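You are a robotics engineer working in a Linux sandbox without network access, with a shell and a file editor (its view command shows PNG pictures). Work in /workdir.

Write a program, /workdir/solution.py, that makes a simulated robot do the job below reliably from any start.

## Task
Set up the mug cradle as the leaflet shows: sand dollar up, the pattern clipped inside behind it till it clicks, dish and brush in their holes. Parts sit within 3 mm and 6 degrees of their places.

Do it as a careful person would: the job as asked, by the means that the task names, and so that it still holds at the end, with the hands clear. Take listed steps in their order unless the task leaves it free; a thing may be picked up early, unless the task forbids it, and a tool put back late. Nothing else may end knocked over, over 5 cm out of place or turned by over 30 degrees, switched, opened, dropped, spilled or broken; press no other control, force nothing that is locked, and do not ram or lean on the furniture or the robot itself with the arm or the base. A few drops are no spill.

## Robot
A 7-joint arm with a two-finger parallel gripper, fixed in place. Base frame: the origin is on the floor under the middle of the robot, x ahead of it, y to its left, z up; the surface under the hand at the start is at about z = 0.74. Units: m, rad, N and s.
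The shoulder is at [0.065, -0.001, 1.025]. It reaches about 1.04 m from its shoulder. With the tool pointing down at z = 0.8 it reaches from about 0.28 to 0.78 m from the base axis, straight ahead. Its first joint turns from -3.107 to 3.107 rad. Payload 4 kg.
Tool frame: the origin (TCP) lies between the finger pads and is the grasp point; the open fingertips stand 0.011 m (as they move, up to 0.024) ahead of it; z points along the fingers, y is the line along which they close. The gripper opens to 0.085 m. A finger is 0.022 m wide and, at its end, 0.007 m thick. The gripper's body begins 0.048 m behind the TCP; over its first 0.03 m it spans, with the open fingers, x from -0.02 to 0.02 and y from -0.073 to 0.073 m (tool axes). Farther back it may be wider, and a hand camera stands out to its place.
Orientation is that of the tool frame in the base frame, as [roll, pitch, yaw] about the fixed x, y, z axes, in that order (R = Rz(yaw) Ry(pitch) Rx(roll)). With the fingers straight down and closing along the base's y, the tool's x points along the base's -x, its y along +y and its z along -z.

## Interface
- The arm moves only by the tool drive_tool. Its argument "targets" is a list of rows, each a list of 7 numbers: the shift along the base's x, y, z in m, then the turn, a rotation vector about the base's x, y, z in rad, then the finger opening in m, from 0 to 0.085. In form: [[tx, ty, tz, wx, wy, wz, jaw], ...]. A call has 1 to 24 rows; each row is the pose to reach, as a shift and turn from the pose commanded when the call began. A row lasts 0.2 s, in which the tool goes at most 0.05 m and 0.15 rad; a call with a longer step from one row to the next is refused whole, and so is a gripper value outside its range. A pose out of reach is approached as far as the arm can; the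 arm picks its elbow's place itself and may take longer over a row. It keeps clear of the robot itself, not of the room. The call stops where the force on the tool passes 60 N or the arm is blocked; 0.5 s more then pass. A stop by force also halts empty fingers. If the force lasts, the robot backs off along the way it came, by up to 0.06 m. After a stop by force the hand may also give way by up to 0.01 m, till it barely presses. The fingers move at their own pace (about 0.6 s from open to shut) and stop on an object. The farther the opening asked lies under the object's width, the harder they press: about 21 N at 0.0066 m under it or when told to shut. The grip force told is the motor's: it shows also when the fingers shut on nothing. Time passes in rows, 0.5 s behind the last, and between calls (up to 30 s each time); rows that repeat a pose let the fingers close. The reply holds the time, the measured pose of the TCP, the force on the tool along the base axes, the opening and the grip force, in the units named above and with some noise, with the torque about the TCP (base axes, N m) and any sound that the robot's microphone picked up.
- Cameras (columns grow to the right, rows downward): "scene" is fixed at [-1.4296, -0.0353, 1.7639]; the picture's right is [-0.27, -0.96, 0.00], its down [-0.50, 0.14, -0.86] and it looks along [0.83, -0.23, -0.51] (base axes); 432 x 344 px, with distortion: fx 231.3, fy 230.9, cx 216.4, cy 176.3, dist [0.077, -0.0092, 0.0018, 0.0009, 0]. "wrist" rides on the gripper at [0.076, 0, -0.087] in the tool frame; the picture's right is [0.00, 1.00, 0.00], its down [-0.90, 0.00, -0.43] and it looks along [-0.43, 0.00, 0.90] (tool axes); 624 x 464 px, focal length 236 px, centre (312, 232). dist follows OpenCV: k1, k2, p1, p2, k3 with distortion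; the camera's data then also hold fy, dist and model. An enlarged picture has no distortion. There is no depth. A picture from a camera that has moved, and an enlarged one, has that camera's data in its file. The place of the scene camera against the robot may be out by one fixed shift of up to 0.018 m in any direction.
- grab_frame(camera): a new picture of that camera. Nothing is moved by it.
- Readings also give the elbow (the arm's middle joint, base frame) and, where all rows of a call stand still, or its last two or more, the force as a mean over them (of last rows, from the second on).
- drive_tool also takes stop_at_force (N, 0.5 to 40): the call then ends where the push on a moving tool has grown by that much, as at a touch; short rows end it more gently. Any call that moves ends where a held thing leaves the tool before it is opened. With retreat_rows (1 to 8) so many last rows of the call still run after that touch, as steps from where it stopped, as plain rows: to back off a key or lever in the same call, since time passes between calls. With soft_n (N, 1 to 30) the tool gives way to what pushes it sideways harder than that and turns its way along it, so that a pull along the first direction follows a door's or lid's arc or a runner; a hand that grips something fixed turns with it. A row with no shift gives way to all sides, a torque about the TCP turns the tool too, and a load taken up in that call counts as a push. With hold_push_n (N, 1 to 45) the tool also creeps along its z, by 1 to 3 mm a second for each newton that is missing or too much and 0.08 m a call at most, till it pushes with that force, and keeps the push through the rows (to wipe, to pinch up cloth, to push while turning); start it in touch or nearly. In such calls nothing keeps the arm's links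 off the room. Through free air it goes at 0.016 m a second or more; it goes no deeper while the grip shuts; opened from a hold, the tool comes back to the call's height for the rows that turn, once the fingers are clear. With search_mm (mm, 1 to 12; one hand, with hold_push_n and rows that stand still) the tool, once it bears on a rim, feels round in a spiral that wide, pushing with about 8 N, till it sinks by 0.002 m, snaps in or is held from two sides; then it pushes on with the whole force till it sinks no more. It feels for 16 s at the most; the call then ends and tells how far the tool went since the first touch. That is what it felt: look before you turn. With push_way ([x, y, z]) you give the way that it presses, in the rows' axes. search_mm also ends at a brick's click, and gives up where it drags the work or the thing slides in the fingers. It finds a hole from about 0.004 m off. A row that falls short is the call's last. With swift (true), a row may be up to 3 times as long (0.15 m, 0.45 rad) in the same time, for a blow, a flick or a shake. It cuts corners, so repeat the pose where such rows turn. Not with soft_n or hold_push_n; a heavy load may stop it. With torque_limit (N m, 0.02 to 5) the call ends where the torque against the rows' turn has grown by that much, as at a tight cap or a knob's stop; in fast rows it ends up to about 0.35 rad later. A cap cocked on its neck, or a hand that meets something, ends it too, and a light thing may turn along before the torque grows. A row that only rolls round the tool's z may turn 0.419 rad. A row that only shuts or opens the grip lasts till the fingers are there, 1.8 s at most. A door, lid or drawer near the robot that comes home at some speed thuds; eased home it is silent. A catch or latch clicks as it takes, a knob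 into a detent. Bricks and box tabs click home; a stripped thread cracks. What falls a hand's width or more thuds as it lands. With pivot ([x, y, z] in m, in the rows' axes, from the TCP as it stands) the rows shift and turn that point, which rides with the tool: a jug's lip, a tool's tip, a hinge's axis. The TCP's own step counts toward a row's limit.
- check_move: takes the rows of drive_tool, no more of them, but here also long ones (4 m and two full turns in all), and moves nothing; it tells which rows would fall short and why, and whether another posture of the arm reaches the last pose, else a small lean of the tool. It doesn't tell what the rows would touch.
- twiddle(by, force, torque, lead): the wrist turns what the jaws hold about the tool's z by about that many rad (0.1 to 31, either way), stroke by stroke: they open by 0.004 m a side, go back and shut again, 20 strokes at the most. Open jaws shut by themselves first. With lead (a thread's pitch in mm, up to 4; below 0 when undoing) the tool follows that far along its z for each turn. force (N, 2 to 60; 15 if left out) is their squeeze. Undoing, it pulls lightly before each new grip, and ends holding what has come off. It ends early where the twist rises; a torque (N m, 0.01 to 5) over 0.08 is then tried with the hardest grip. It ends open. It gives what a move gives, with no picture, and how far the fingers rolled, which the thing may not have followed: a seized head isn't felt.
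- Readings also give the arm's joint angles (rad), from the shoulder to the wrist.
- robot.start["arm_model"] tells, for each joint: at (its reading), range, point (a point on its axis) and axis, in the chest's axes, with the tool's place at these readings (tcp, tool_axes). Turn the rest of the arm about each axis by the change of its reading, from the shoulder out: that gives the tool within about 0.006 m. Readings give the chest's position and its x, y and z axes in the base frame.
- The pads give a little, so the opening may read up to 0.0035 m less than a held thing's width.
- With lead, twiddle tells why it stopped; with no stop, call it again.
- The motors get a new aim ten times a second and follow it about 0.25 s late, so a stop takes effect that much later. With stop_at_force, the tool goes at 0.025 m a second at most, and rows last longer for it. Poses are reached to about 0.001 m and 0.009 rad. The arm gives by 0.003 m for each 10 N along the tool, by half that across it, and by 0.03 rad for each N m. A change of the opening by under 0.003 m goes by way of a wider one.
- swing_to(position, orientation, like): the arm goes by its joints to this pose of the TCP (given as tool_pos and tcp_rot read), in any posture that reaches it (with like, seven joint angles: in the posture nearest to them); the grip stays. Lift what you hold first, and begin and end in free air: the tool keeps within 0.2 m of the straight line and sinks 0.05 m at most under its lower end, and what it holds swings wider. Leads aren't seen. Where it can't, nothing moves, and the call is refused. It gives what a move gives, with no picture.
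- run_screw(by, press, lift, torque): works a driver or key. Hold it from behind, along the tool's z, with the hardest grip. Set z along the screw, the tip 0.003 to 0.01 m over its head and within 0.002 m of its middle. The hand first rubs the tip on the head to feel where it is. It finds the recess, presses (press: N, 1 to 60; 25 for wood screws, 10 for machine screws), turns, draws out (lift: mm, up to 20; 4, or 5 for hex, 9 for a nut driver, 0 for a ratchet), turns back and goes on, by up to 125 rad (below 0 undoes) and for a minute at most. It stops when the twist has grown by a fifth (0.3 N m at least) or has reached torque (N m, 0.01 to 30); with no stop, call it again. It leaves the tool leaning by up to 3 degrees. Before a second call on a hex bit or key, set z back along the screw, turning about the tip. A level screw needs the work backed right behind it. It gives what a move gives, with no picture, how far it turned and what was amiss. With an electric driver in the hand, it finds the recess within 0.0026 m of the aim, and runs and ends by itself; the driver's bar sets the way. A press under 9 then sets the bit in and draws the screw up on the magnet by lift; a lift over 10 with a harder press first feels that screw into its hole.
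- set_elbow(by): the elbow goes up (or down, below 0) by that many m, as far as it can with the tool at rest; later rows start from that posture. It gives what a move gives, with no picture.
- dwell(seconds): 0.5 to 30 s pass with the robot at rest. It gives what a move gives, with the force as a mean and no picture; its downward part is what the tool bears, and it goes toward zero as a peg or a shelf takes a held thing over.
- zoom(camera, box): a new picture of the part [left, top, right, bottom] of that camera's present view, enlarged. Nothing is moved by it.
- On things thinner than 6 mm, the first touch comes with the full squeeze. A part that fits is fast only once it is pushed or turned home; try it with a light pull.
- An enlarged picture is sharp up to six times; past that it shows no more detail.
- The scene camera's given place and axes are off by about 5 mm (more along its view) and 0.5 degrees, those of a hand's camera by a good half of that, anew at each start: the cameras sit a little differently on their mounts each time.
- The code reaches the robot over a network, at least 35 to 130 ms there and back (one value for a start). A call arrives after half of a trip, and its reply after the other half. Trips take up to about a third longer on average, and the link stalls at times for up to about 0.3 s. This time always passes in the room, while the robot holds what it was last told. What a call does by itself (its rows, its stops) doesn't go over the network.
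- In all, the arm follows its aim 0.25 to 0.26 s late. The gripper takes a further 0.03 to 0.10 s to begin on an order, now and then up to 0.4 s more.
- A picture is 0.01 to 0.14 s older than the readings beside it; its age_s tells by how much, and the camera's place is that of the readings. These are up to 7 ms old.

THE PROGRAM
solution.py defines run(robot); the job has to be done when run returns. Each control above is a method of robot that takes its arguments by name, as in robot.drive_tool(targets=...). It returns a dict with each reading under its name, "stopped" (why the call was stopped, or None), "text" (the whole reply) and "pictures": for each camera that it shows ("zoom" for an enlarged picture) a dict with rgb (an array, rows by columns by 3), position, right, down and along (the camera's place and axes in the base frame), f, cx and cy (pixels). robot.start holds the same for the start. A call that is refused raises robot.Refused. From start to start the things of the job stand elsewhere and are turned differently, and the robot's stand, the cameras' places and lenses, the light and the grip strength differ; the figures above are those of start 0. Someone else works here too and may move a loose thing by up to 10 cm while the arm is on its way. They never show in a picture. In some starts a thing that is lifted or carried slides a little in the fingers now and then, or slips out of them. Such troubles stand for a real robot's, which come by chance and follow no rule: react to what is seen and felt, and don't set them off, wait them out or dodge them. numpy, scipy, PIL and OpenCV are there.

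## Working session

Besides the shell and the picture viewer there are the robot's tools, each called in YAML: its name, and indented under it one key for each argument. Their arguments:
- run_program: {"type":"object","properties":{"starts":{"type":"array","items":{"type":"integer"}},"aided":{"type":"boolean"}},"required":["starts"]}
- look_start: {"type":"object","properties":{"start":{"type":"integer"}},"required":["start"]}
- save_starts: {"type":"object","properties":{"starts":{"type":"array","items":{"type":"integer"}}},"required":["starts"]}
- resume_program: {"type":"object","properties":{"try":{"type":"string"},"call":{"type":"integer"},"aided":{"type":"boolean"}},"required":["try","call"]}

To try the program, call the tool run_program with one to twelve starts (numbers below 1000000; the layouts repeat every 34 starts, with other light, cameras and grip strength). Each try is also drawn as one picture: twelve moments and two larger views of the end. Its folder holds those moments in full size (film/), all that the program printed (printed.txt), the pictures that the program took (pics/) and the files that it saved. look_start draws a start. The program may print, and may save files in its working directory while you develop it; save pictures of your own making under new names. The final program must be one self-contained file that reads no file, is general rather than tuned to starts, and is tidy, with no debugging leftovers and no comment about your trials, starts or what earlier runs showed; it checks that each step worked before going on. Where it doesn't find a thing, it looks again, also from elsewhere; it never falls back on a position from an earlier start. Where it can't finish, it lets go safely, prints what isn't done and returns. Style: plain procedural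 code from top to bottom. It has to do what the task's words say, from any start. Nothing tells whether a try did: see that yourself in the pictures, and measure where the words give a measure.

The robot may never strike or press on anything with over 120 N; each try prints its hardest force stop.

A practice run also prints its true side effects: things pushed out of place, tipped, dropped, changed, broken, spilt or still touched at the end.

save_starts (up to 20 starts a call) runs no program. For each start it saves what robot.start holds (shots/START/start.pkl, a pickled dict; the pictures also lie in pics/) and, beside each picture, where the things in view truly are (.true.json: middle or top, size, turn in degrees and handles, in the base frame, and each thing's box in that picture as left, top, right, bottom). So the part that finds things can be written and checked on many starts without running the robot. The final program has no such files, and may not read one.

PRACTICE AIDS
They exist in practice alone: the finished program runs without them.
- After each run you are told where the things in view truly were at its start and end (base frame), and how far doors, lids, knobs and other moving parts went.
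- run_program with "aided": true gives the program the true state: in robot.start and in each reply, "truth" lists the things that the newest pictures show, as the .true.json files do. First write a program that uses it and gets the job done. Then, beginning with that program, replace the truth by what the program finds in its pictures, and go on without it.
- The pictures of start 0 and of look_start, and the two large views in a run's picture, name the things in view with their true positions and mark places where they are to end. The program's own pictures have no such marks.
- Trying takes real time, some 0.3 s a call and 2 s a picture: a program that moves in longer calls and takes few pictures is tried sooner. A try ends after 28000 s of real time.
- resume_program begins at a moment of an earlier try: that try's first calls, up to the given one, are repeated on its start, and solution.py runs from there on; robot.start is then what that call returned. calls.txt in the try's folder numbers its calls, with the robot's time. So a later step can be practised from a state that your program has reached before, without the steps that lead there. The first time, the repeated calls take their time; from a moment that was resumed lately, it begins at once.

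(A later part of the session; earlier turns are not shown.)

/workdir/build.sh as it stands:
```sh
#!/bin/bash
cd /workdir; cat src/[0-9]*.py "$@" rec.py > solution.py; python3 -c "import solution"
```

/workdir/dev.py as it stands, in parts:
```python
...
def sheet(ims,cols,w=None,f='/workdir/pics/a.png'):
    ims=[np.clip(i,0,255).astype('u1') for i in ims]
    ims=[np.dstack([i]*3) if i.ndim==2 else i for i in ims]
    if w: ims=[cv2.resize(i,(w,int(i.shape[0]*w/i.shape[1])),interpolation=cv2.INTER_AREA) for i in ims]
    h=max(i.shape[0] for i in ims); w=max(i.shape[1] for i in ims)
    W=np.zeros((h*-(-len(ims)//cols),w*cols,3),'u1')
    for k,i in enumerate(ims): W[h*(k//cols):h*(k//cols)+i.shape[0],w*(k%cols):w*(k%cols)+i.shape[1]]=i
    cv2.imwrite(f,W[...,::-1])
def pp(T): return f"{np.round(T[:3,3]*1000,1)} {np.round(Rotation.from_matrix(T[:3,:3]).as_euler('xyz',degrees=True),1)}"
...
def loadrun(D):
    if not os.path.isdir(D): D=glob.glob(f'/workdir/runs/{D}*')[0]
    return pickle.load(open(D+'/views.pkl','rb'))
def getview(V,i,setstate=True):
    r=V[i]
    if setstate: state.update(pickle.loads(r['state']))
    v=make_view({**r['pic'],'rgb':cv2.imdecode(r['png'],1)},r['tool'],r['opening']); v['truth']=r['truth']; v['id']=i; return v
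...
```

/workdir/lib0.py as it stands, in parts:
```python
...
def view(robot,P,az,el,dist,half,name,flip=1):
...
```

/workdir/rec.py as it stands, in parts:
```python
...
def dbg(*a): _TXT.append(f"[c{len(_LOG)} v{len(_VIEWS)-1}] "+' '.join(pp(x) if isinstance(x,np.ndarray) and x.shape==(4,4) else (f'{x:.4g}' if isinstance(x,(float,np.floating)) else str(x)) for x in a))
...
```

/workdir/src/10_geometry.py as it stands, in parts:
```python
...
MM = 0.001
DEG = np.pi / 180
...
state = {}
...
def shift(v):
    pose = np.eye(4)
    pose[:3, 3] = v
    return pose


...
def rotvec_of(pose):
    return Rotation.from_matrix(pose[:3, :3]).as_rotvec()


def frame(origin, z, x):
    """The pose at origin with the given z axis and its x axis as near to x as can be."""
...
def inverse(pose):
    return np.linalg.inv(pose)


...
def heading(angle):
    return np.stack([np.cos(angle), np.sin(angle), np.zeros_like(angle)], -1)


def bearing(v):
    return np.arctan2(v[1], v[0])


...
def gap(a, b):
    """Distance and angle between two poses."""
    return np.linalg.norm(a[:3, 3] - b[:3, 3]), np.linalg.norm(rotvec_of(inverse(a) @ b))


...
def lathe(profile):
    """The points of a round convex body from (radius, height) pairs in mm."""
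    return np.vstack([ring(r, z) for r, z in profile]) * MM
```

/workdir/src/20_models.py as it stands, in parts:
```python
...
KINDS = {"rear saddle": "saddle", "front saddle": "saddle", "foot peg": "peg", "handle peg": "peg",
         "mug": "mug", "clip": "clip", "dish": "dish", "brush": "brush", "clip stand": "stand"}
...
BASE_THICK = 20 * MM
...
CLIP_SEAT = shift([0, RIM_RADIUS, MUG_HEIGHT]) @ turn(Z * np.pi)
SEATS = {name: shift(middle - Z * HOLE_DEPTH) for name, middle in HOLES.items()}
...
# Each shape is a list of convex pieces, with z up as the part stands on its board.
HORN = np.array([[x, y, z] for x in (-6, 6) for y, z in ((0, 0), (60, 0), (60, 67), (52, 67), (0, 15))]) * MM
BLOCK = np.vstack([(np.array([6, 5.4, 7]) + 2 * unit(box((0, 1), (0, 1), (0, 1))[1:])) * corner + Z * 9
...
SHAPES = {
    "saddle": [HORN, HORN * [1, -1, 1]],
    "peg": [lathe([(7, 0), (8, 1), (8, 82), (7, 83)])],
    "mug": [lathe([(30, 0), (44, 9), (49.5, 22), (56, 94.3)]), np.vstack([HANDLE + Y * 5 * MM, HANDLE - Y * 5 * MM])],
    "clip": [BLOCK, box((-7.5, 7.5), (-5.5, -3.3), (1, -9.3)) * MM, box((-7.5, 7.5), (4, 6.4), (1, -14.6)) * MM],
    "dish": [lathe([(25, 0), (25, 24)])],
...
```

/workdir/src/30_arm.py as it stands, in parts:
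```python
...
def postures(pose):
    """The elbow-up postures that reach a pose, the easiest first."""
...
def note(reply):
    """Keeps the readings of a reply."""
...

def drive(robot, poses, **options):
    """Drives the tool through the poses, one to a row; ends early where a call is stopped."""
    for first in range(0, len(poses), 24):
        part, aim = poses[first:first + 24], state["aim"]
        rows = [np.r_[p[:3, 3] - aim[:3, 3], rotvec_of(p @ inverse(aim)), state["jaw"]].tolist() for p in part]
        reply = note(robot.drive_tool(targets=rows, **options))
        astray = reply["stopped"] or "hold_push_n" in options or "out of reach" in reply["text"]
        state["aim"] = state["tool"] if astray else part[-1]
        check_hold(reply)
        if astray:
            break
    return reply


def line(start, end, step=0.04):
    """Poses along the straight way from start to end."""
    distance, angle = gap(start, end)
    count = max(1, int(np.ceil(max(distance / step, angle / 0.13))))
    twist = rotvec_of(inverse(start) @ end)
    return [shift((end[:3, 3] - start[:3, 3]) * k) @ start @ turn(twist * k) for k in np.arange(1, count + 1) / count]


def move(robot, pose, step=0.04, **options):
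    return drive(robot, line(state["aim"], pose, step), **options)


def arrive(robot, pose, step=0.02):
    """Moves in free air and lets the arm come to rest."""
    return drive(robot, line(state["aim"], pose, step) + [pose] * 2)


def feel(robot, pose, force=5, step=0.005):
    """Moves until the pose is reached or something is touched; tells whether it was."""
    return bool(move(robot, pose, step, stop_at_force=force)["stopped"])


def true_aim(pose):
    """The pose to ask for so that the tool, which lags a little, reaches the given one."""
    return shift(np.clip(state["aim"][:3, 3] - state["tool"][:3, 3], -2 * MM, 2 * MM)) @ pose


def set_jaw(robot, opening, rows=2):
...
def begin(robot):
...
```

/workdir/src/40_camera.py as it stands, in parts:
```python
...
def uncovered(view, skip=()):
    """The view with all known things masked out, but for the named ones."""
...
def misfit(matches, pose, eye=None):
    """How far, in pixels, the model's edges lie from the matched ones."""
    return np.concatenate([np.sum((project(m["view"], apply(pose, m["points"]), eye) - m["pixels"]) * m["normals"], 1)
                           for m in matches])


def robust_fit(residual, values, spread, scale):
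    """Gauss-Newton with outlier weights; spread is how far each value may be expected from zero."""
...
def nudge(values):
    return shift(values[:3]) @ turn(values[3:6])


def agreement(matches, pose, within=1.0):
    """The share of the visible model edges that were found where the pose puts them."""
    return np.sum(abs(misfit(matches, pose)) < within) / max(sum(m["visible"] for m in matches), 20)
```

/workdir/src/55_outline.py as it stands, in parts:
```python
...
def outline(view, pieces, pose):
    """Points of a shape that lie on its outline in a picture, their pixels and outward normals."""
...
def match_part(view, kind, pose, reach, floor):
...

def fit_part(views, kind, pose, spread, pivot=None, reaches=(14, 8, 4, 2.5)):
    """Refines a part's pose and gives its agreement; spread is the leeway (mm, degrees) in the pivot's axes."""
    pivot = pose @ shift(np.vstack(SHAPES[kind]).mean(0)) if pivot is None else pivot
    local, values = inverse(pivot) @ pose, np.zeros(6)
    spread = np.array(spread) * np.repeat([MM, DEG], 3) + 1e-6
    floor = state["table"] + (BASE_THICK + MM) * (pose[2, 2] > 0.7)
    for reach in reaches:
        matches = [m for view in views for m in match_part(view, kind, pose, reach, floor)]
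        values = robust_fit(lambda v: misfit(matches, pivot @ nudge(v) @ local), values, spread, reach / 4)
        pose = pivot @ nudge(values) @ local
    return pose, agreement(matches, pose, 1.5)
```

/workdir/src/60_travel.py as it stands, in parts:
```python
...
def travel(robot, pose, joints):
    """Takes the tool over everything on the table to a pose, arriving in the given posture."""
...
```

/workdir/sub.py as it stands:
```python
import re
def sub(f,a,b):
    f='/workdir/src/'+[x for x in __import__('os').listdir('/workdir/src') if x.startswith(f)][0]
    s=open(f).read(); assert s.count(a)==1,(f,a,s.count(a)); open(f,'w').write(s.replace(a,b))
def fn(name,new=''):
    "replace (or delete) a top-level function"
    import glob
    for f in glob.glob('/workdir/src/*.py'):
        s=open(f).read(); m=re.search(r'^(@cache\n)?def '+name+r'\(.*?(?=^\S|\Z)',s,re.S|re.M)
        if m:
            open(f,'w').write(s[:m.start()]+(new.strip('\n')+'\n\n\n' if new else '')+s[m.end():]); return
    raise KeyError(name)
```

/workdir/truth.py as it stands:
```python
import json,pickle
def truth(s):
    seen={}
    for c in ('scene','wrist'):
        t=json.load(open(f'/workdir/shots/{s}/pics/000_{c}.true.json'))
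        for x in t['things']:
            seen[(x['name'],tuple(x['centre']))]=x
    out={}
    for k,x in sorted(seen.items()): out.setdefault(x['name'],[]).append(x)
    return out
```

View /workdir/pics/a.png

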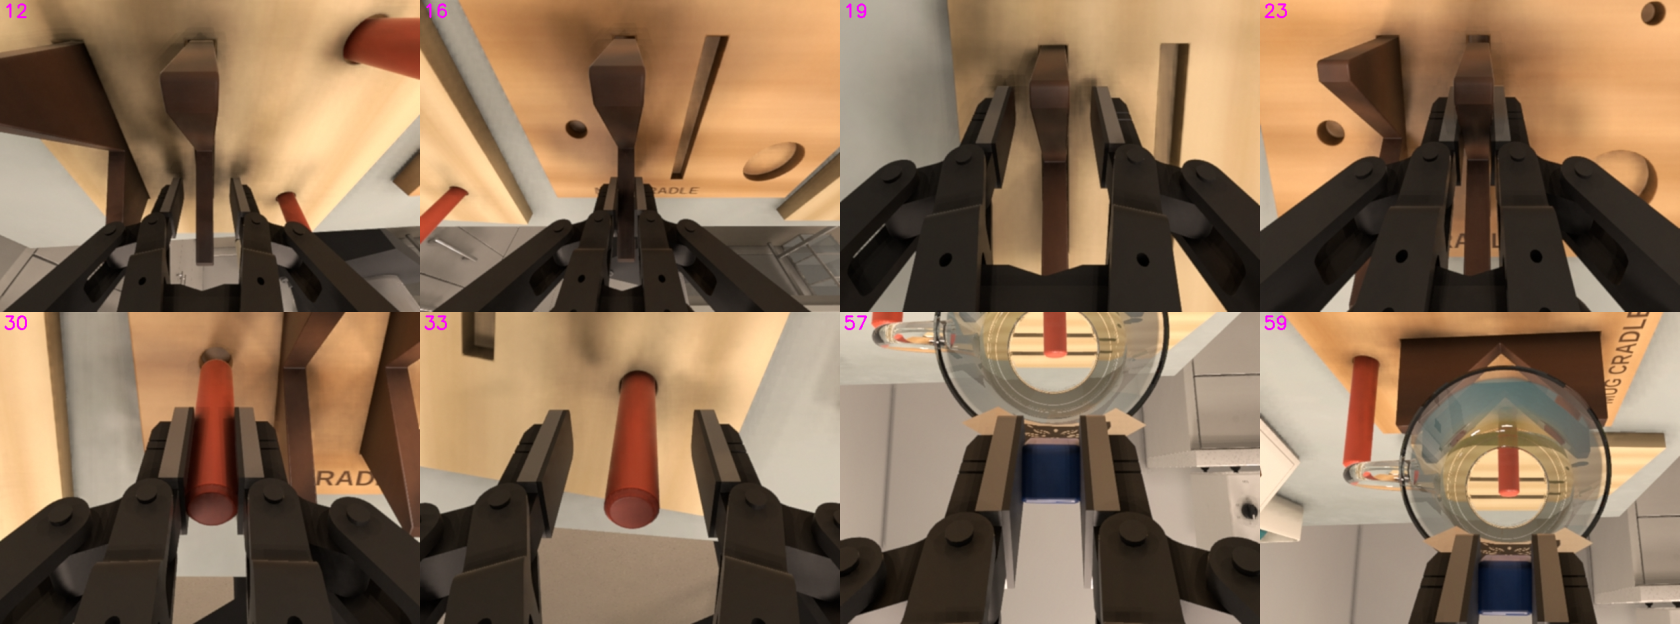

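```bash
cd /workdir && sed -n '185,193p' runs/017*/log.txt | sed 's/  */ /g' | cut -c1-150; cut -c1-200 runs/014*/dbg.txt | sed 's/  */ /g'| head -12; sed -n '34p' runs/017*/log.txt | cut -c150-600; cat > t2.py <<'E'
from dev import *
V=loadrun('017')
for i in (50,59):
    t=V[i]['truth']; t=t['things'] if isinstance(t,dict) else t
    for x in t:
        if x['name'][:3] in('fro','pat','red'): print(i,{k:v for k,v in x.items() if k not in('box',)})
E
python3 t2.py
```

```text
185 drive 4 t254.3 p[0.3955, 0.3865, 0.8986] F[1.0, 0.3, -0.6] M[-0.01, 0.01, 0.03] o0.0159 g36.6 q[ 0.3 0.8 -0.1 1.5 -0.7 1.3 -0.9] ['mean force: [0.
186 drive 4 t255.7 p[0.3945, 0.3873, 0.8975] F[-0.6, -0.1, 0.1] M[0.0, -0.01, 0.03] o0.0159 g36.3 q[ 0.3 0.8 -0.1 1.5 -0.8 1.3 -0.9] ['mean force: [0.
187 drive 4 t257.1 p[0.3929, 0.3888, 0.8953] F[0.3, 0.2, -0.5] M[0.01, -0.01, -0.01] o0.0159 g36.7 q[ 0.3 0.9 -0.1 1.5 -0.8 1.3 -0.9] ['mean force: [0
188 drive 4 t258.5 p[0.3927, 0.3899, 0.8943] F[0.7, 0.4, 0.4] M[0.01, 0.02, -0.04] o0.0159 g37.3 q[ 0.3 0.9 -0.1 1.5 -0.8 1.3 -0.9] ['mean force: [0.2
189 drive 4 t259.9 p[0.3905, 0.3912, 0.8923] F[-0.5, -0.5, 0.2] M[-0.04, 0.01, 0.0] o0.0159 g36.5 q[ 0.3 0.9 -0.1 1.5 -0.8 1.3 -0.9] ['mean force: [0.
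190 drive 4 t261.2 p[0.3888, 0.3921, 0.8907] F[0.6, 0.3, 0.8] M[-0.06, 0.0, 0.02] o0.0159 g37.0 q[ 0.3 0.9 -0.1 1.5 -0.8 1.3 -0.9] ['mean force: [0.24
191 drive 4 t262.6 p[0.3875, 0.3937, 0.8895] F[-0.3, -0.1, 0.2] M[0.01, -0.04, 0.02] o0.0159 g37.0 q[ 0.3 0.9 -0.1 1.5 -0.8 1.3 -0.9] ['mean force: [0
192 drive 4 t264.0 p[0.3869, 0.3956, 0.8887] F[-0.3, -0.6, -0.7] M[-0.01, -0.01, 0.02] o0.0159 g36.4 q[ 0.3 0.9 -0.1 1.5 -0.8 1.3 -0.9] ['mean force: 
193 drive 23 t269.1 p[0.4535, 0.3238, 0.919] F[-0.4, -0.9, -0.2] M[0.03, 0.0, -0.01] o0.0159 g37.0 q[ 0.2 0.9 -0.1 1.3 -0.7 1.5 -0.9] ['mean force: [0
[c10 v-1] 2 0 [-0.1 0.5 2.1] [ 0.2 -0.4 0.2] [-0.17 0.6 0.26] [-0.02, -0.01, 0.0] None 
[c12 v0] 0 1.5 [0.1 0.9 0.4] [ 0.2 -0.4 0.2] [-0.23 -0.3 0.72] [-0.02, 0.03, -0.01] None [('cra', [0.468, 0.07, 0.75], 0), ('not', [0.456, 0.123, 0.784], 1), ('fro', [0.476, 0.107, 0.837], 82), ('p
[c13 v0] -2 3 [-0.2 1. -0.7] [ 0.1 -0.4 0.2] [ 0.42 -3.54 2.6 ] [0.06, -0.04, -0.01] None 
[c15 v1] -4 4.5 [-0.4 1.3 -2.2] [ 0. -0.4 0.2] [ 0.4 -6.25 4. ] [0.1, 0.03, 0.06] None [('cra', [0.468, 0.07, 0.75], 0), ('not', [0.456, 0.124, 0.784], 4), ('fro', [0.476, 0.11, 0.837], 83), ('p
[c16 v1] -6 5.931 [-0.5 1.2 -3.9] [-0.3 -0.4 0.3] [ 0.63 -7.67 4.72] [0.22, -0.02, 0.04] None 
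[c18 v2] -8 7.306 [-0.4 1.6 -4.5] [-0.4 -0.4 0.5] [ -0.14 -12.05 6.56] [0.3, 0.02, 0.02] None [('cra', [0.468, 0.07, 0.75], 0), ('not', [0.456, 0.126, 0.784], 8), ('not', [0.456, 0.071, 0.784], 1)
[c19 v2] -10 8.395 [-0.3 1.7 -6.1] [-0.4 -0.3 0.5] [ 0.05 -14.25 8. ] [0.32, 0.01, 0.02] None 
[c21 v3] -12 9.503 [-0.6 1.8 -7.2] [-0.4 -0.4 0.4] [ 1.33 -16.3 9.48] [0.31, 0.05, 0.07] None [('cra', [0.468, 0.07, 0.75], 0), ('not', [0.456, 0.127, 0.784], 9), ('not', [0.456, 0.072, 0.784], 
[c21 v3] ! ['heard: snap']
[c22 v3] -14 10.68 [-0.9 1.7 -8.2] [-0.3 -0.3 0.5] [ 0.94 -19.27 10.85] [0.24, 0.03, 0.01] snap 
[c23 v3] [('cra', [0.468, 0.07, 0.75], 0), ('not', [0.456, 0.127, 0.784], 9), ('not', [0.456, 0.072, 0.784], 3), ('fro', [0.476, 0.116, 0.838], 83), ('pat', [0.457, 0.095, 0.889], 86)]
[c24 v4] [('cra', [0.468, 0.07, 0.75], 0), ('not', [0.456, 0.127, 0.784], 9), ('not', [0.456, 0.072, 0.784], 3), ('fro', [0.476, 0.116, 0.838], 83), ('pat', [0.457, 0.095, 0.889], 86)]
2 -0.2] stopped in row 6: the force on the tool changed by as much as was asked; the commanded pose now lies on the row's line, as far along as the tool got ["stopped in row 6: the force on the tool changed by as much as was asked; the commanded pose now lies on the row's line, as far along as the tool got"] lower/feel/move/drive
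50 {'name': 'red peg', 'centre': [0.43, 0.482, 0.791], 'size': [0.016, 0.016, 0.083], 'yaw': -57.0, 'tilt': 1, 'foot_top_z': [0.75, 0.833]}
50 {'name': 'red peg', 'centre': [0.314, 0.472, 0.791], 'size': [0.016, 0.016, 0.083], 'yaw': -77.0, 'tilt': 0, 'foot_top_z': [0.75, 0.833]}
50 {'name': 'frosted glass mug', 'centre': [0.37, 0.444, 0.838], 'size': [0.153, 0.112, 0.094], 'yaw': -137.0, 'tilt': 81, 'foot_top_z': [0.774, 0.901]}
50 {'name': 'pattern clip', 'centre': [0.703, 0.209, 0.816], 'size': [0.056, 0.024, 0.08], 'yaw': -45.0, 'tilt': 6, 'foot_top_z': [0.775, 0.857]}
59 {'name': 'red peg', 'centre': [0.43, 0.482, 0.791], 'size': [0.016, 0.016, 0.083], 'yaw': -57.0, 'tilt': 1, 'foot_top_z': [0.75, 0.833]}
59 {'name': 'red peg', 'centre': [0.314, 0.472, 0.791], 'size': [0.016, 0.016, 0.083], 'yaw': -77.0, 'tilt': 0, 'foot_top_z': [0.75, 0.833]}
59 {'name': 'frosted glass mug', 'centre': [0.37, 0.444, 0.838], 'size': [0.153, 0.112, 0.094], 'yaw': -137.0, 'tilt': 81, 'foot_top_z': [0.774, 0.901]}
59 {'name': 'pattern clip', 'centre': [0.422, 0.357, 0.899], 'size': [0.056, 0.024, 0.08], 'yaw': -137.0, 'tilt': 79, 'foot_top_z': [0.878, 0.92]}
```

```bash
cd /workdir && cat > expa.py <<'E'
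def run(robot):
    r=robot.zoom(camera='wrist',box=[200,190,424,356]); t=r['truth']; t=t['things'] if isinstance(t,dict) else t
    dbg([(x['name'],x['centre'],x['tilt'],x['yaw']) for x in t if x['name'][:3] in('fro','pat')])
    robot.zoom(camera='scene',box=[280,30,340,78])
E
./build.sh expa.py
```

```text
(no output)
```

resume_program:
  try: "017_start6"
  call: 184
  aided: true

```text
start 6: the program ran to its end; ended at 253 s after 2 calls; force stops 0; side effects: cradle pattern is still touched; picture: runs/018_start6/film.png
truly, at the start (base frame, m): cradle base middle [0.387, 0.416, 0.75], turned -45.0 degrees; notched saddle middle [0.111, 0.666, 0.779], turned -52.0 degrees; red peg middle [0.147, 0.522, 0.787], turned -52.0 degrees; notched saddle middle [0.148, 0.619, 0.779], turned -52.0 degrees; red peg middle [0.242, 0.596, 0.787], turned -52.0 degrees; frosted glass mug middle [0.549, 0.231, 0.805], turned -25.0 degrees; paint dish middle [0.51, 0.124, 0.77], turned -45.0 degrees; chubby blue brush middle [0.577, 0.063, 0.821], turned -45.0 degrees; pattern clip middle [0.703, 0.209, 0.816], turned -45.0 degrees; mug board middle [0.574, 0.187, 0.789], turned -45.0 degrees; cradle parts board middle [0.154, 0.611, 0.749], turned -52.0 degrees
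truly, at the end (base frame, m): cradle base middle [0.387, 0.416, 0.75], turned -45.0 degrees; notched saddle middle [0.379, 0.407, 0.783], turned -45.0 degrees; red peg middle [0.43, 0.482, 0.791], turned -57.0 degrees; notched saddle middle [0.342, 0.445, 0.784], turned -45.0 degrees; frosted glass mug middle [0.368, 0.446, 0.838], turned -137.0 degrees; paint dish middle [0.51, 0.124, 0.77], turned -45.0 degrees; chubby blue brush middle [0.577, 0.063, 0.821], turned -45.0 degrees; pattern clip middle [0.364, 0.419, 0.884], turned -136.0 degrees; mug board middle [0.574, 0.187, 0.789], turned -45.0 degrees; leaflet middle [0.581, 0.633, 0.873], turned -57.0 degrees; cradle parts board middle [0.154, 0.611, 0.749], turned -52.0 degrees
```

```bash
cd /workdir; cat runs/018*/dbg.txt; ls runs/018*/pics runs/018*/film; python3 - <<'E'
from dev import *
sheet([cv2.imread(f)[...,::-1] for f in sorted(glob.glob('runs/018*/pics/*zoom*.png'))],2,700)
E
```

```text
[c1 v-1] [('frosted glass mug', [0.368, 0.446, 0.838], 79, -137.0), ('pattern clip', [0.364, 0.419, 0.884], 81, -136.0)]
runs/018_start6/film:
00_0s.png
01_21s.png
02_41s.png
03_59s.png
04_78s.png
05_95s.png
06_108s.png
07_128s.png
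08_153s.png
09_182s.png
10_218s.png
11_253s.png

runs/018_start6/pics:
217_zoom.json
217_zoom.png
218_zoom.json
218_zoom.png
```

View /workdir/pics/a.png

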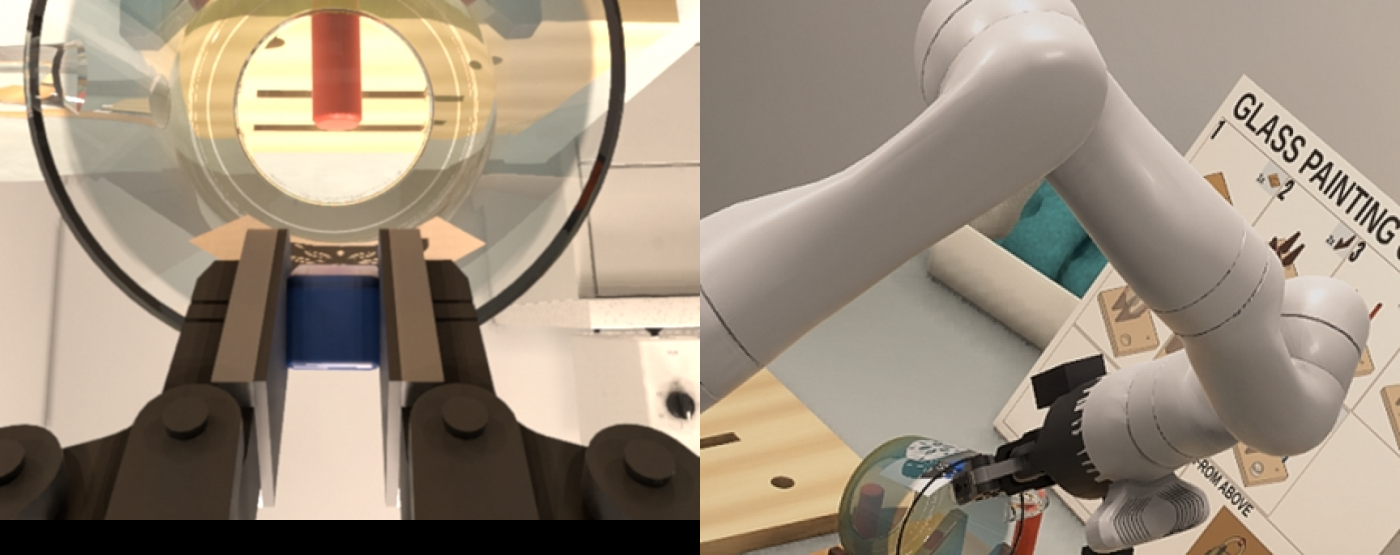

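```bash
cd /workdir && head -c 900 runs/017*/calls.txt; echo; sed -n '96,97p' runs/017*/calls.txt | cut -c1-600; cat > t2.py <<'E'
from dev import *
V=loadrun('017'); last=None
for i,r in enumerate(V):
    s=pickle.loads(r['state'])
    if last is not None and np.allclose(last,s['tool']): continue
    last=s['tool']; print(i,r['who'][-2][:8],((s['tool']-s['aim'])[:3,3]*1e3).round(1),(rotvec_of(s['tool']@inverse(s['aim']))/DEG).round(1),end=' | ')
E
python3 t2.py | sed 's/  */ /g'
```

```text
1 0.1 s grab_frame
2 5.4 s drive_tool
3 5.4 s grab_frame
4 5.7 s zoom
5 5.8 s zoom
6 5.9 s zoom
7 10.1 s drive_tool
8 10.2 s zoom
9 14.2 s drive_tool
10 14.3 s zoom
11 14.4 s zoom
12 18.6 s drive_tool
13 21.2 s swing_to
14 21.2 s zoom
15 25.3 s drive_tool
16 27.6 s swing_to
17 27.6 s zoom
18 27.7 s zoom
19 36.0 s drive_tool
20 36.1 s zoom
21 37.3 s drive_tool
22 39.1 s drive_tool
23 39.1 s zoom
24 39.9 s drive_tool
25 41.1 s drive_tool
26 43.3 s drive_tool
27 47.1 s drive_tool
28 47.1 s zoom
29 47.2 s zoom
30 48.8 s drive_tool
31 48.9 s zoom
32 49.0 s zoom
33 49.8 s drive_tool
34 51.5 s drive_tool
35 52.6 s drive_tool
36 53.4 s drive_tool
37 56.0 s drive_tool
38 57.2 s drive_tool
39 59.4 s drive_tool
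40 59.4 s zoom
41 63.5 s drive_tool
42 63.6 s zoom
43 64.8 s drive_tool
44 66.5 s drive_tool
45 66.6 s zoom
46 67.4 s drive_tool
47 68.8 s drive_tool
48 71.1 s drive_tool
49 75.7 s drive_too
96 128.8 s drive_tool
97 130.6 s drive_tool
0 survey [0. 0. 0.] [ 0. 0. -0.] | 1 first_si [ 0.3 -0.7 0.1] [ 0. -0.1 -0.2] | 5 run [-1.6 0.5 1.4] [-0.1 0.1 0.1] | 6 run [-0.4 -0.1 -0.8] [ 0.2 -0.1 0.2] | 8 run [ 0.4 -0.4 0.2] [-0.1 0.2 0.1] | 9 run [-0.2 0.1 0.3] [0. 0.2 0.1] | 11 pick [-0.6 -0.8 2.1] [-0.1 -0.2 -0.2] | 12 pick [ 0.4 -0.7 -1.2] [-0.1 -0.2 -0.3] | 13 place [ 0.8 -0.7 1.3] [-0. -0.1 0.1] | 15 install [ 0.6 -1.3 0.2] [ 0.2 -0.1 0. ] | 17 install [-1.1 -1.9 -0.5] [-0. -0. 0.] | 18 pick [ 2.5 -1.3 0. ] [-0. 0. 0.] | 19 pick [-0.6 -0.7 -0.8] [-0.1 -0. -0.2] | 20 place [1.6 0.1 1.4] [-0.4 0.3 -0.1] | 22 install [-0.3 -1.8 0.5] [0.2 0.3 0. ] | 24 install [ 0.4 -0.3 1. ] [-0. 0.3 0.3] | 25 pick [ 0. 0.1 -0.6] [-0. -0.1 0.2] | 26 pick [-0.8 -0.2 0.3] [ 0.1 -0.2 0.2] | 27 place [ 1.4 1.4 -0.3] [-0.3 0.2 0.2] | 29 install [ 0.2 -0.6 1.1] [ 0.1 -0.1 0.1] | 31 install [2.2 2. 0.6] [-0. -0. 0.] | 32 pick [-0.2 0.7 0.9] [-0.1 0.1 0.3] | 33 pick [ 0.7 0.8 -0.6] [-0.1 0.1 0.3] | 34 place [ 1.9 1.7 -0.9] [-0.2 0.1 0.2] | 36 install [ 0.9 0.2 -0.5] [0. 0.1 0.2] | 38 install [0.2 0.2 0.5] [ 0. -0. -0.] | 39 study [-1.2 -1. 0.6] [ 0.1 -0.1 -0.3] | 40 study [ 0.5 0.2 -1.1] [ 0. -0.1 -0.3] | 41 study [-0.6 -0.9 -0.2] [-0.2 0. -0.1] | 42 pick [ 0.1 -0.1 0.2] [ 0.1 0.2 -0.5] | 43 pick [ 0.7 -0.5 -0.9] [ 0.1 0.2 -0.1] | 44 place [-0.5 -0.8 -0.1] [-0.4 0.1 -0. ] | 46 install [ 0.8 -0.2 -0.1] [-0.3 0.2 0.1] | 48 inspect [-0.6 -0.5 0.5] [-0.9 -0.4 -0.1] | 49 inspect [-1.1 -0.7 -0.6] [-0.1 -0.8 -0.4] | 50 inspect [ 0.7 -0.6 -0.4] [ 0.6 -0.5 0.2] | 51 study [0.4 0.5 0.3] [-0.5 -0.6 0. ] | 52 study [-0.7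 -1.8 0.3] [-0.5 -0.6 0. ] | 53 study [ 1. -0.4 -1. ] [-0.7 0.3 -0.3] | 54 pick [0.8 1.1 0.7] [ 0.1 -0.8 -0.3] | 55 pick [-1. 1. 0.] [ 0.2 -0.8 -0.5] | 56 clip_on [-0.8 0.5 -1.1] [-0.7 -0. 0.5] | 59 clip_on [-0.5 0.3 -0.3] [-0.7 0. 0.3] | 
```

```bash
cd /workdir && cat > expa.py <<'E'
def run(robot):
    begin(robot); m=np.array([.387,.416,.76]); state.update(base=shift(m),middle=m,back=heading(bearing(m)))
    P=frame(m+Z*0.12,-Z,state['back']); travel(robot,P,postures(P)[0])
    def e(ref=None): return ((state['tool']-(state['aim'] if ref is None else ref))[:3,3]*1e3).round(1)
    o=[e()]
    for k in range(6): note(robot.dwell(seconds=0.5)); o.append(e())
    dbg('dwell',*o); o=[]
    for k in range(6): drive(robot,[P]); o.append(e())
    dbg('still',*o)
    for rep in range(2):
        o=[]
        for k in range(8): move(robot,shift(-Z*0.002*(k+1))@P); o.append(e())
        dbg('down2',*o); o=[]
        arrive(robot,P); o.append(e())
        for k in range(5): feel(robot,shift(-Z*0.004*(k+1))@P,4,0.001); o.append(e())
        dbg('feel1',*o); arrive(robot,P)
    for step in (0.02,0.005):
        o=[]
        for k in range(3):
            arrive(robot,shift(Z*0.05)@P,0.02); arrive(robot,P,step); o.append(e()); note(robot.dwell(seconds=0.5)); o.append(e())
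        dbg('arrive',step,*o)
    for k in range(4):
        Q=shift(np.array([0.02*k,0.03*(k%2),0]))@P
        arrive(robot,shift(Z*0.05)@Q); arrive(robot,Q); o=[e(Q)]
        for j in range(4): drive(robot,[true_aim(Q)]); o.append(e(Q))
        feel(robot,shift(-Z*0.005)@state['aim'],4,0.001); o.append(e(shift(-Z*0.005)@Q))
        dbg('corr',*o)
E
./build.sh expa.py
```

```text
(no output)
```

run_program:
  starts: [6]
  aided: true

```text
start 6: the program ran to its end; ended at 111 s after 89 calls; force stops 0; side effects: none; picture: runs/019_start6/film.png
truly, at the start (base frame, m): cradle base middle [0.387, 0.416, 0.75], turned -45.0 degrees; notched saddle middle [0.111, 0.666, 0.779], turned -52.0 degrees; red peg middle [0.147, 0.522, 0.787], turned -52.0 degrees; notched saddle middle [0.148, 0.619, 0.779], turned -52.0 degrees; red peg middle [0.242, 0.596, 0.787], turned -52.0 degrees; frosted glass mug middle [0.549, 0.231, 0.805], turned -25.0 degrees; paint dish middle [0.51, 0.124, 0.77], turned -45.0 degrees; chubby blue brush middle [0.577, 0.063, 0.821], turned -45.0 degrees; pattern clip middle [0.703, 0.209, 0.816], turned -45.0 degrees; mug board middle [0.574, 0.187, 0.789], turned -45.0 degrees; cradle parts board middle [0.154, 0.611, 0.749], turned -52.0 degrees
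truly, at the end (base frame, m): cradle base middle [0.387, 0.416, 0.75], turned -45.0 degrees; notched saddle middle [0.111, 0.666, 0.779], turned -52.0 degrees; red peg middle [0.147, 0.522, 0.787], turned -52.0 degrees; notched saddle middle [0.148, 0.619, 0.779], turned -52.0 degrees; red peg middle [0.242, 0.596, 0.787], turned -52.0 degrees; frosted glass mug middle [0.549, 0.231, 0.805], turned -25.0 degrees; paint dish middle [0.51, 0.124, 0.77], turned -45.0 degrees; chubby blue brush middle [0.577, 0.063, 0.821], turned -45.0 degrees; pattern clip middle [0.703, 0.209, 0.816], turned -45.0 degrees; leaflet middle [0.581, 0.633, 0.873], turned -57.0 degrees; mug board middle [0.574, 0.187, 0.789], turned -45.0 degrees; cradle parts board middle [0.154, 0.611, 0.749], turned -52.0 degrees
```

```bash
cd /workdir && sed 's/  */ /g' runs/019*/dbg.txt
```

```text
[c0 v-1] travel 20 0 0.07922 [ 0.9 0.67 -0. 1.45 0. 1.02 -0.08]
[c7 v-1] dwell [ 0.5 -0.1 -0.4] [ 0.5 -0.1 -0.2] [ 0.5 -0.2 -0.3] [ 0.5 -0.2 -0.3] [ 0.5 -0.2 -0.3] [ 0.5 -0.2 -0.3] [ 0.5 -0.2 -0.3]
[c13 v-1] still [ 0.5 -0.2 -0.3] [ 0.5 -0.2 -0.3] [ 0.5 -0.2 -0.3] [ 0.5 -0.2 -0.3] [ 0.5 -0.2 -0.3] [ 0.5 -0.2 -0.3]
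[c21 v-1] down2 [-0.7 -0.2 -0.5] [-0.4 -0.4 -0.5] [0. 0.6 0.6] [-0.1 0.8 0.2] [-0.7 -0.7 -0.6] [-0.4 -0.5 -0.7] [-0.4 -0.6 -0.8] [-0.5 -0.4 -0.9]
[c27 v-1] feel1 [-0.9 0. -0.9] [-0.9 0.1 0.8] [0.6 0.4 0.6] [-0.3 0.3 0.6] [ 0. -0.5 -0.5] [ 0. -0.2 -0.6]
[c36 v-1] down2 [-0.4 -1.2 -0.3] [-0.4 -0.9 -0.7] [-0.2 -0.7 -1.1] [ 0.1 -0.8 -0.9] [-0.4 -0.7 -0.1] [-1. -1. -0.6] [-0.4 -0.1 0.3] [-0.3 0.8 0.9]
[c42 v-1] feel1 [-1.3 0.4 0.3] [-0.4 0. 0.2] [0.1 0.4 0.1] [ 0. 0.3 -1. ] [ 0. 0.5 -0.2] [-0.6 -0.1 -1.2]
[c52 v-1] arrive 0.02 [ 0. -0.1 0.4] [0.1 0. 0.6] [ 0.5 -3. 0.6] [ 0.5 -3. 0.8] [ 0.5 -0.3 -1.6] [ 0.5 -0.3 -1.4]
[c61 v-1] arrive 0.005 [-0.7 -0.1 -0.1] [-0.7 -0.1 0.1] [-0.6 -0.1 -0.4] [-0.6 -0.1 -0.2] [ 0.4 -0.2 0.2] [ 0.4 -0.2 0.3]
[c68 v-1] corr [-3.2 0.2 0.4] [ 0.4 0. -0.6] [0.2 0. 0.6] [ 1.6 0.6 -0.5] [0.2 0.3 0.5] [-1.1 -0.5 0.4]
[c75 v-1] corr [ 0.9 0. -0.5] [-0.5 -0.2 0.7] [-0.1 -0.3 -0.3] [-0.1 -0.2 0.7] [ 0.7 -0.2 -0.2] [-0.4 1.9 0. ]
[c82 v-1] corr [0.6 1.2 1.1] [-0.4 -0.3 -0.3] [-0.4 -0.4 -0.1] [ 0.5 0.1 -0.1] [-0.5 -0.5 -0.5] [-0.4 -0.7 -0.1]
[c89 v-1] corr [-0.6 0. -0.2] [ 0.7 0.1 -0.1] [-0.8 -0.6 0.8] [ 1. -0.2 0.6] [ 0.1 0.1 -0.5] [ 0.1 0.6 -1.3]
```

```bash
cd /workdir && cat > t2.py <<'E'
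from dev import *
V=loadrun('017'); ims=[]
for n,ids in (('rear saddle',(3,7,11,12)),('front saddle',(3,7,18,19)),('foot peg',(3,7,25,26)),('handle peg',(3,7,32,33))):
    vs=[getview(V,i) for i in ids]; k=KINDS[n]; P=state['seen'][n]; vs[0]=getview(V,4,False); vs[1]=getview(V,10,False)
    P=frame([*P[:2,3],0.746],Z,P[:3,0]); P,sh=fit_part(vs,k,P,(3,3,0,0,0,3*(k=='saddle'))); print(n,pp(P),sh)
    for v in vs: Q,sh=fit_part([v],k,P,(3,3,0,0,0,3*(k=='saddle'))); print('   ',v['id'],pp(inverse(P)@Q),round(sh,2))
    v=vs[2 if n=='front saddle' else 3]; px=outline(v,SHAPES[k],P)[1]; lo=np.maximum(px.min(0)-15,0).astype(int); hi=(px.max(0)+15).astype(int)
    s=800/(hi[1]-lo[1]); im=cv2.warpAffine(np.clip(v['rgb']*1.5,0,255),np.array([[s,0,-s*lo[0]],[0,s,-s*lo[1]]]),(int(s*(hi[0]-lo[0])),800))
    for p in (px-lo)*s: cv2.circle(im,(int(p[0]*8),int(p[1]*8)),8,(0,255,0),-1,shift=3)
    ims.append(im)
sheet(ims,4)
E
python3 t2.py
```

```text
rear saddle [149.  618.9 746. ] [ -0.    0.  127.9] 0.7902010050251256
    4 [-0.7 -0.1 -0. ] [ 0.   0.  -0.1] 0.99
    10 [-0.   0.5 -0. ] [ 0. -0. -0.] 0.98
    11 [-0.1 -1.3 -0. ] [-0.   0.   0.1] 0.76
    12 [ 0.1  0.  -0. ] [-0.   0.  -0.1] 0.74
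front saddle [112.  666.3 746. ] [ -0.    0.  127.9] 0.732977303070761
    4 [-0.9 -0.2 -0. ] [ 0.   0.  -0.2] 1.0
    10 [-0.4  0.7 -0. ] [ 0. -0.  0.] 0.99
    18 [-0.2 -0.7  0. ] [-0.  -0.  -0.4] 0.62
    19 [ 0.1 -0.2 -0. ] [0. 0. 0.] 0.57
foot peg [242.2 597.2 746. ] [-0.  0.  0.] 0.9051094890510949
    4 [ 0.4 -1.2 -0. ] [0. 0. 0.] 1.0
    10 [-0.5 -0.6 -0. ] [-0. -0.  0.] 1.0
    25 [-0.   0.1 -0. ] [-0.  0. -0.] 0.97
    26 [ 0.1  0.3 -0. ] [-0.  0. -0.] 0.79
handle peg [147.9 523.6 746. ] [-0.  0.  0.] 0.9068627450980392
    4 [ 0.2 -0.9 -0. ] [0. 0. 0.] 1.0
    10 [-0.8 -0.4 -0. ] [ 0.  0. -0.] 1.0
    32 [ 0.1  0.1 -0. ] [-0. -0. -0.] 0.99
    33 [ 0.1 -0.2 -0. ] [-0.  0. -0.] 0.78
```

View /workdir/pics/a.png

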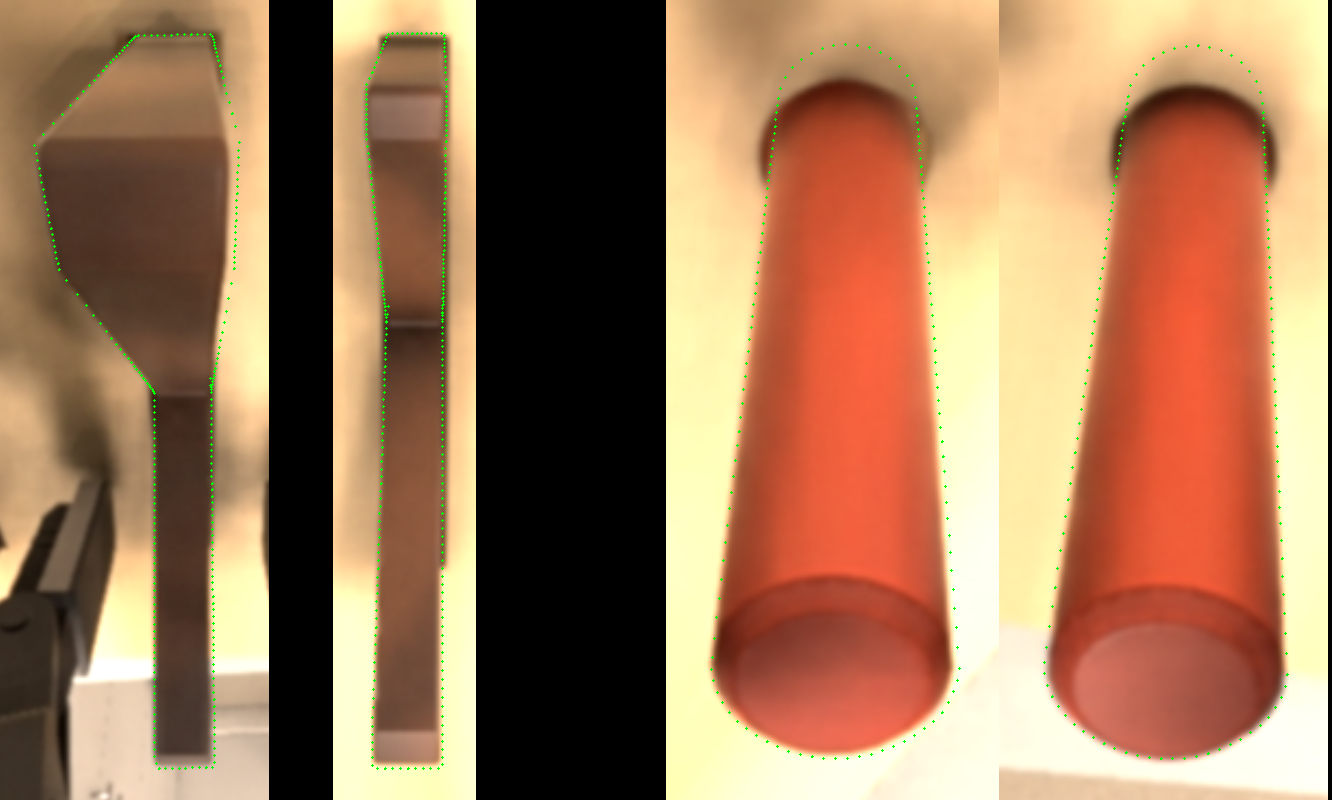

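```bash
cd /workdir && cat > t2.py <<'E'
from dev import *
from scipy.optimize import minimize
V=loadrun('017'); D={'saddle':[],'peg':[]}
for n,ids,z in (('rear saddle',(4,10,11,12),.746),('front saddle',(4,10,18,19),.746),('foot peg',(4,10,25,26),.746),('handle peg',(4,10,32,33),.746),('rear saddle',(17,20,22,27,29,34),.75),('front saddle',(24,27,29,34,36),.75),('foot peg',(31,34,36),.75),('handle peg',(38,44,46,48,49,50),.75)):
    vs=[getview(V,i) for i in ids]; P=state['seen'][n]; vs=[uncovered(getview(V,i),[n]) if i>10 else getview(V,i,False) for i in ids]
    D[KINDS[n]].append((vs,frame([*P[:2,3],z],Z,P[:3,0])))
def setm(k,p):
    if k=='peg':
        r,h,b=p; SHAPES[k]=[lathe([(r-b,0),(r,b),(r,h-b),(r-b,h)])]
    else:
        t,l,h,f,v=p; H=np.array([[x,y,z] for x in (-t,t) for y,z in ((0,0),(l,0),(l,h),(f,h),(0,v))])*MM; SHAPES[k]=[H,H*[1,-1,1]]
def cost(p,k,show=False):
    setm(k,p); c=[]
    for j,(vs,P) in enumerate(D[k]):
        Q,sh=fit_part(vs,k,P,(3,3,0,0,0,3*(k=='saddle')),reaches=(8,4) if not show else (14,8,4))
        if show: D[k][j]=(vs,Q); print(pp(Q),round(sh,2),'free z',round(1e3*(fit_part(vs,k,Q,(3,3,3,0,0,3*(k=='saddle')))[0]-Q)[2,3],1))
        for v in vs:
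            e=misfit(match_part(v,k,Q,6,0.761),Q)
            if len(e): c.append(np.mean(np.log(1+e**2/0.5)))
    return np.mean(c)
for k,p in (('peg',[8,83,1]),('saddle',[6,60,67,52,15])):
    p=np.array(p,float); best=cost(p,k,True); print(best)
    for st in (0.8,0.4,0.2,0.1):
        for rep in range(2):
            for i in range(len(p)):
                for s in (-1,1):
                    q=p.copy(); q[i]+=s*st; c=cost(q,k)
                    if c<best: best,p=c,q; break
    print(k,p,cost(p,k,True))
E
time python3 t2.py | sed 's/  */ /g'
```

```text
[242.2 597.2 746. ] [-0. 0. 0.] 0.94 free z -1.0
[147.9 523.6 746. ] [-0. 0. 0.] 0.93 free z -1.5
[315.5 473. 750. ] [ -0. -0. -45.4] 0.98 free z -2.3
[430. 482.6 750. ] [ -0. 0. -44.8] 0.77 free z -1.7
0.7883452609249834
[241.8 596.5 746. ] [-0. -0. 0.] 0.99 free z 0.4
[147.4 523. 746. ] [-0. -0. 0.] 0.95 free z 0.5
[314.8 472.5 750. ] [ -0. 0. -45.4] 0.97 free z 0.2
[430. 482.5 750. ] [ -0. 0. -44.8] 0.93 free z -0.2
peg [ 7.9 82.4 1.6] 0.3940014362833926
[148.9 618.9 746. ] [ -0. 0. 127.9] 0.79 free z -0.7
[112.1 666.4 746. ] [ -0. 0. 127.9] 0.74 free z -1.2
[342.4 444.1 750. ] [ -0. -0. -45.3] 0.93 free z -1.2
[379.2 407.7 750. ] [ -0. 0. -45.2] 0.83 free z -0.8
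0.7260765713956309
[148.9 619.1 746. ] [ -0. 0. 128.] 0.83 free z -0.3
[111.9 666.4 746. ] [ -0. 0. 128.] 0.75 free z -0.4
[342.5 444.1 750. ] [ -0. -0. -45.2] 0.95 free z -0.1
[379.4 407.6 750. ] [ 0. 0. -45.4] 0.87 free z 0.1
saddle [ 5.9 59.7 66.5 52.1 14.3] 0.5206971119586697
real	0m15.579s
user	0m15.515s
sys	0m0.235s
```

```bash
cd /workdir && python3 - <<'E'
from sub import *
sub('20','for x in (-6, 6) for y, z in ((0, 0), (60, 0), (60, 67), (52, 67), (0, 15))]) * MM','for x in (-5.9, 5.9)\n                 for y, z in ((0, 0), (59.7, 0), (59.7, 66.5), (52.1, 66.5), (0, 14.3))]) * MM')
sub('20','[(7, 0), (8, 1), (8, 82), (7, 83)]','[(6.3, 0), (7.9, 1.6), (7.9, 81), (6.3, 82.6)]')
sub('30','''        astray = reply["stopped"] or "hold_push_n" in options or "out of reach" in reply["text"]
        state["aim"] = state["tool"] if astray else part[-1]
''','''        astray = reply["stopped"] or "out of reach" in reply["text"]
        state["aim"] = point_of_stop([aim] + part) if astray else part[-1]
''')
sub('30','''def drive(robot''','''def point_of_stop(poses):
    """The commanded pose after a stop: on the line of the rows, as far along as the tool got."""
    fine = [pose for a, b in zip(poses, poses[1:]) for pose in line(a, b, 0.5 * MM)]
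    nearest = min(fine, key=lambda pose: gap(pose, state["tool"]) @ np.array([1, 0.1]))
    return nearest if gap(nearest, state["tool"]) @ np.array([1, 0.1]) < 4 * MM else state["tool"]


def drive(robot''')
fn('true_aim','''
def true_aim(pose):
    """The pose to ask for so that the tool, with the error that it has now, reaches one close by."""
    return state["aim"] @ inverse(state["tool"]) @ pose
''')
fn('fit_part','''
def fit_part(views, kind, pose, spread, pivot=None, reaches=(14, 8, 4, 2.5)):
    """Refines a part's pose and gives its agreement; spread is the leeway (mm, degrees) in the pivot's axes."""
    middle = pose @ shift(np.vstack(SHAPES[kind]).mean(0))
    pivot = middle if pivot is None else pivot
    local, values = inverse(pivot) @ pose, np.zeros(6)
    spread = np.array(spread) * np.repeat([MM, DEG], 3) + 1e-6
    floor = state["table"] + (BASE_THICK + MM) * (pose[2, 2] > 0.7)
    grain = max(1, np.mean([0.3 * MM * view["f"] / gap(view["tool"] @ state["eye"], middle)[0] for view in views]))
    for reach in np.array(reaches) * grain:
        matches = [m for view in views for m in match_part(view, kind, pose, reach, floor)]
        values = robust_fit(lambda v: misfit(matches, pivot @ nudge(v) @ local), values, spread, reach / 4)
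        pose = pivot @ nudge(values) @ local
    return pose, agreement(matches, pose, 1.5 * grain)
''')
E
cat > t2.py <<'E'
from dev import *
V=loadrun('017')
for i,j in ((14,16),(21,23),(28,30),(35,37),(45,47),(57,57)):
    getview(V,i); G=state['grip']; n=state['held']; k=KINDS[n]
    if k in('peg','saddle'): G=G@shift(Z*.0012)
    for a in {i,j}:
        v=getview(V,a); T=v['tool']
        for sp in ((2,.1,2,.2,4,.2),(2,1,2,2,4,2)):
            P,sh=fit_part([v],k,T@G,sp,T); print(n,a,pp(inverse(T@G)@P),round(sh,2),end=' | ')
        print()
for ids in ((48,49,50),(58,),(59,)):
    vs=[uncovered(getview(V,i),['mug']) for i in ids]; S=state['base']@SEATS['mug']; P,sh=fit_part(vs,'mug',S,(3,3,3,4,4,4)); print(ids,pp(inverse(S)@P),sh,pp(inverse(S@CLIP_SEAT)@P@CLIP_SEAT))
E
python3 t2.py | sed 's/  */ /g'
```

```text
rear saddle 16 [-0.1 1.1 -1. ] [ 0.9 -0. 0.2] 0.77 | rear saddle 16 [-0.1 1.1 -1. ] [ 0.9 -0. 0.2] 0.77 | 
rear saddle 14 [-0.1 1.1 -1.1] [ 0.9 -0. 0.1] 0.95 | rear saddle 14 [-0.1 1.1 -1.1] [ 0.9 -0. 0.1] 0.95 | 
front saddle 21 [-0. 0.4 -1.9] [1.1 0. 0.1] 0.98 | front saddle 21 [-0.4 0.4 -2. ] [ 1.1 0. -0.3] 0.98 | 
front saddle 23 [ 0. 0.8 -0.7] [ 1.4 -0. 0. ] 0.14 | front saddle 23 [ 0.1 0.9 -0.6] [ 1.6 -1. -0.9] 0.25 | 
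foot peg 28 [ 0.1 0. -0.6] [ 0.5 -0.1 -0. ] 0.88 | foot peg 28 [ 0.1 0. -0.6] [ 0.5 -0.3 -0.2] 0.9 | 
foot peg 30 [ 0.1 0.5 -0.7] [ 0.9 -0.1 -0. ] 0.95 | foot peg 30 [ 0.1 0.4 -0.8] [ 1. -0.3 -0.2] 0.98 | 
handle peg 35 [0.2 0.7 0.5] [-0.3 -0.1 0. ] 0.85 | handle peg 35 [0.4 0.8 0.9] [-0.5 -0.2 0.2] 0.7 | 
handle peg 37 [ 0. 0.7 -0.4] [ 0.6 -0. -0. ] 0.8 | handle peg 37 [ 0.1 0.7 -0.4] [ 0.8 -0.2 -0.1] 0.8 | 
mug 45 [ 0.3 1.4 -0.1] [ 1.9 -0.4 0.1] 0.88 | mug 45 [0.3 0.3 0.5] [ 0.5 -1.3 -0.7] 1.0 | 
mug 47 [ 0.5 2. -0.2] [ 2.2 -0.5 0.2] 0.78 | mug 47 [0.9 1.2 0.1] [ 1.3 -1.5 -0.9] 0.97 | 
clip 57 [0. 0.7 0. ] [ 0.5 -0. -0. ] 0.36 | clip 57 [ 0. 0.6 -0. ] [ 0.4 -0. -0.4] 0.35 | 
(48, 49, 50) [ 1.7 -1.2 0.1] [-1.1 -2.2 -0.7] 0.9885714285714285 [ 1.2 -0.5 -1. ] [ 1.1 2.2 -0.7]
(58,) [ 0.6 -1. 1.2] [-1. -1.6 0.1] 0.9772727272727273 [ 2.1 -0.7 0.2] [1. 1.6 0.1]
(59,) [ 0.7 -0.6 0.9] [-0.8 -1.5 0. ] 0.975 [ 1.7 -0.8 0. ] [0.8 1.5 0. ]
```

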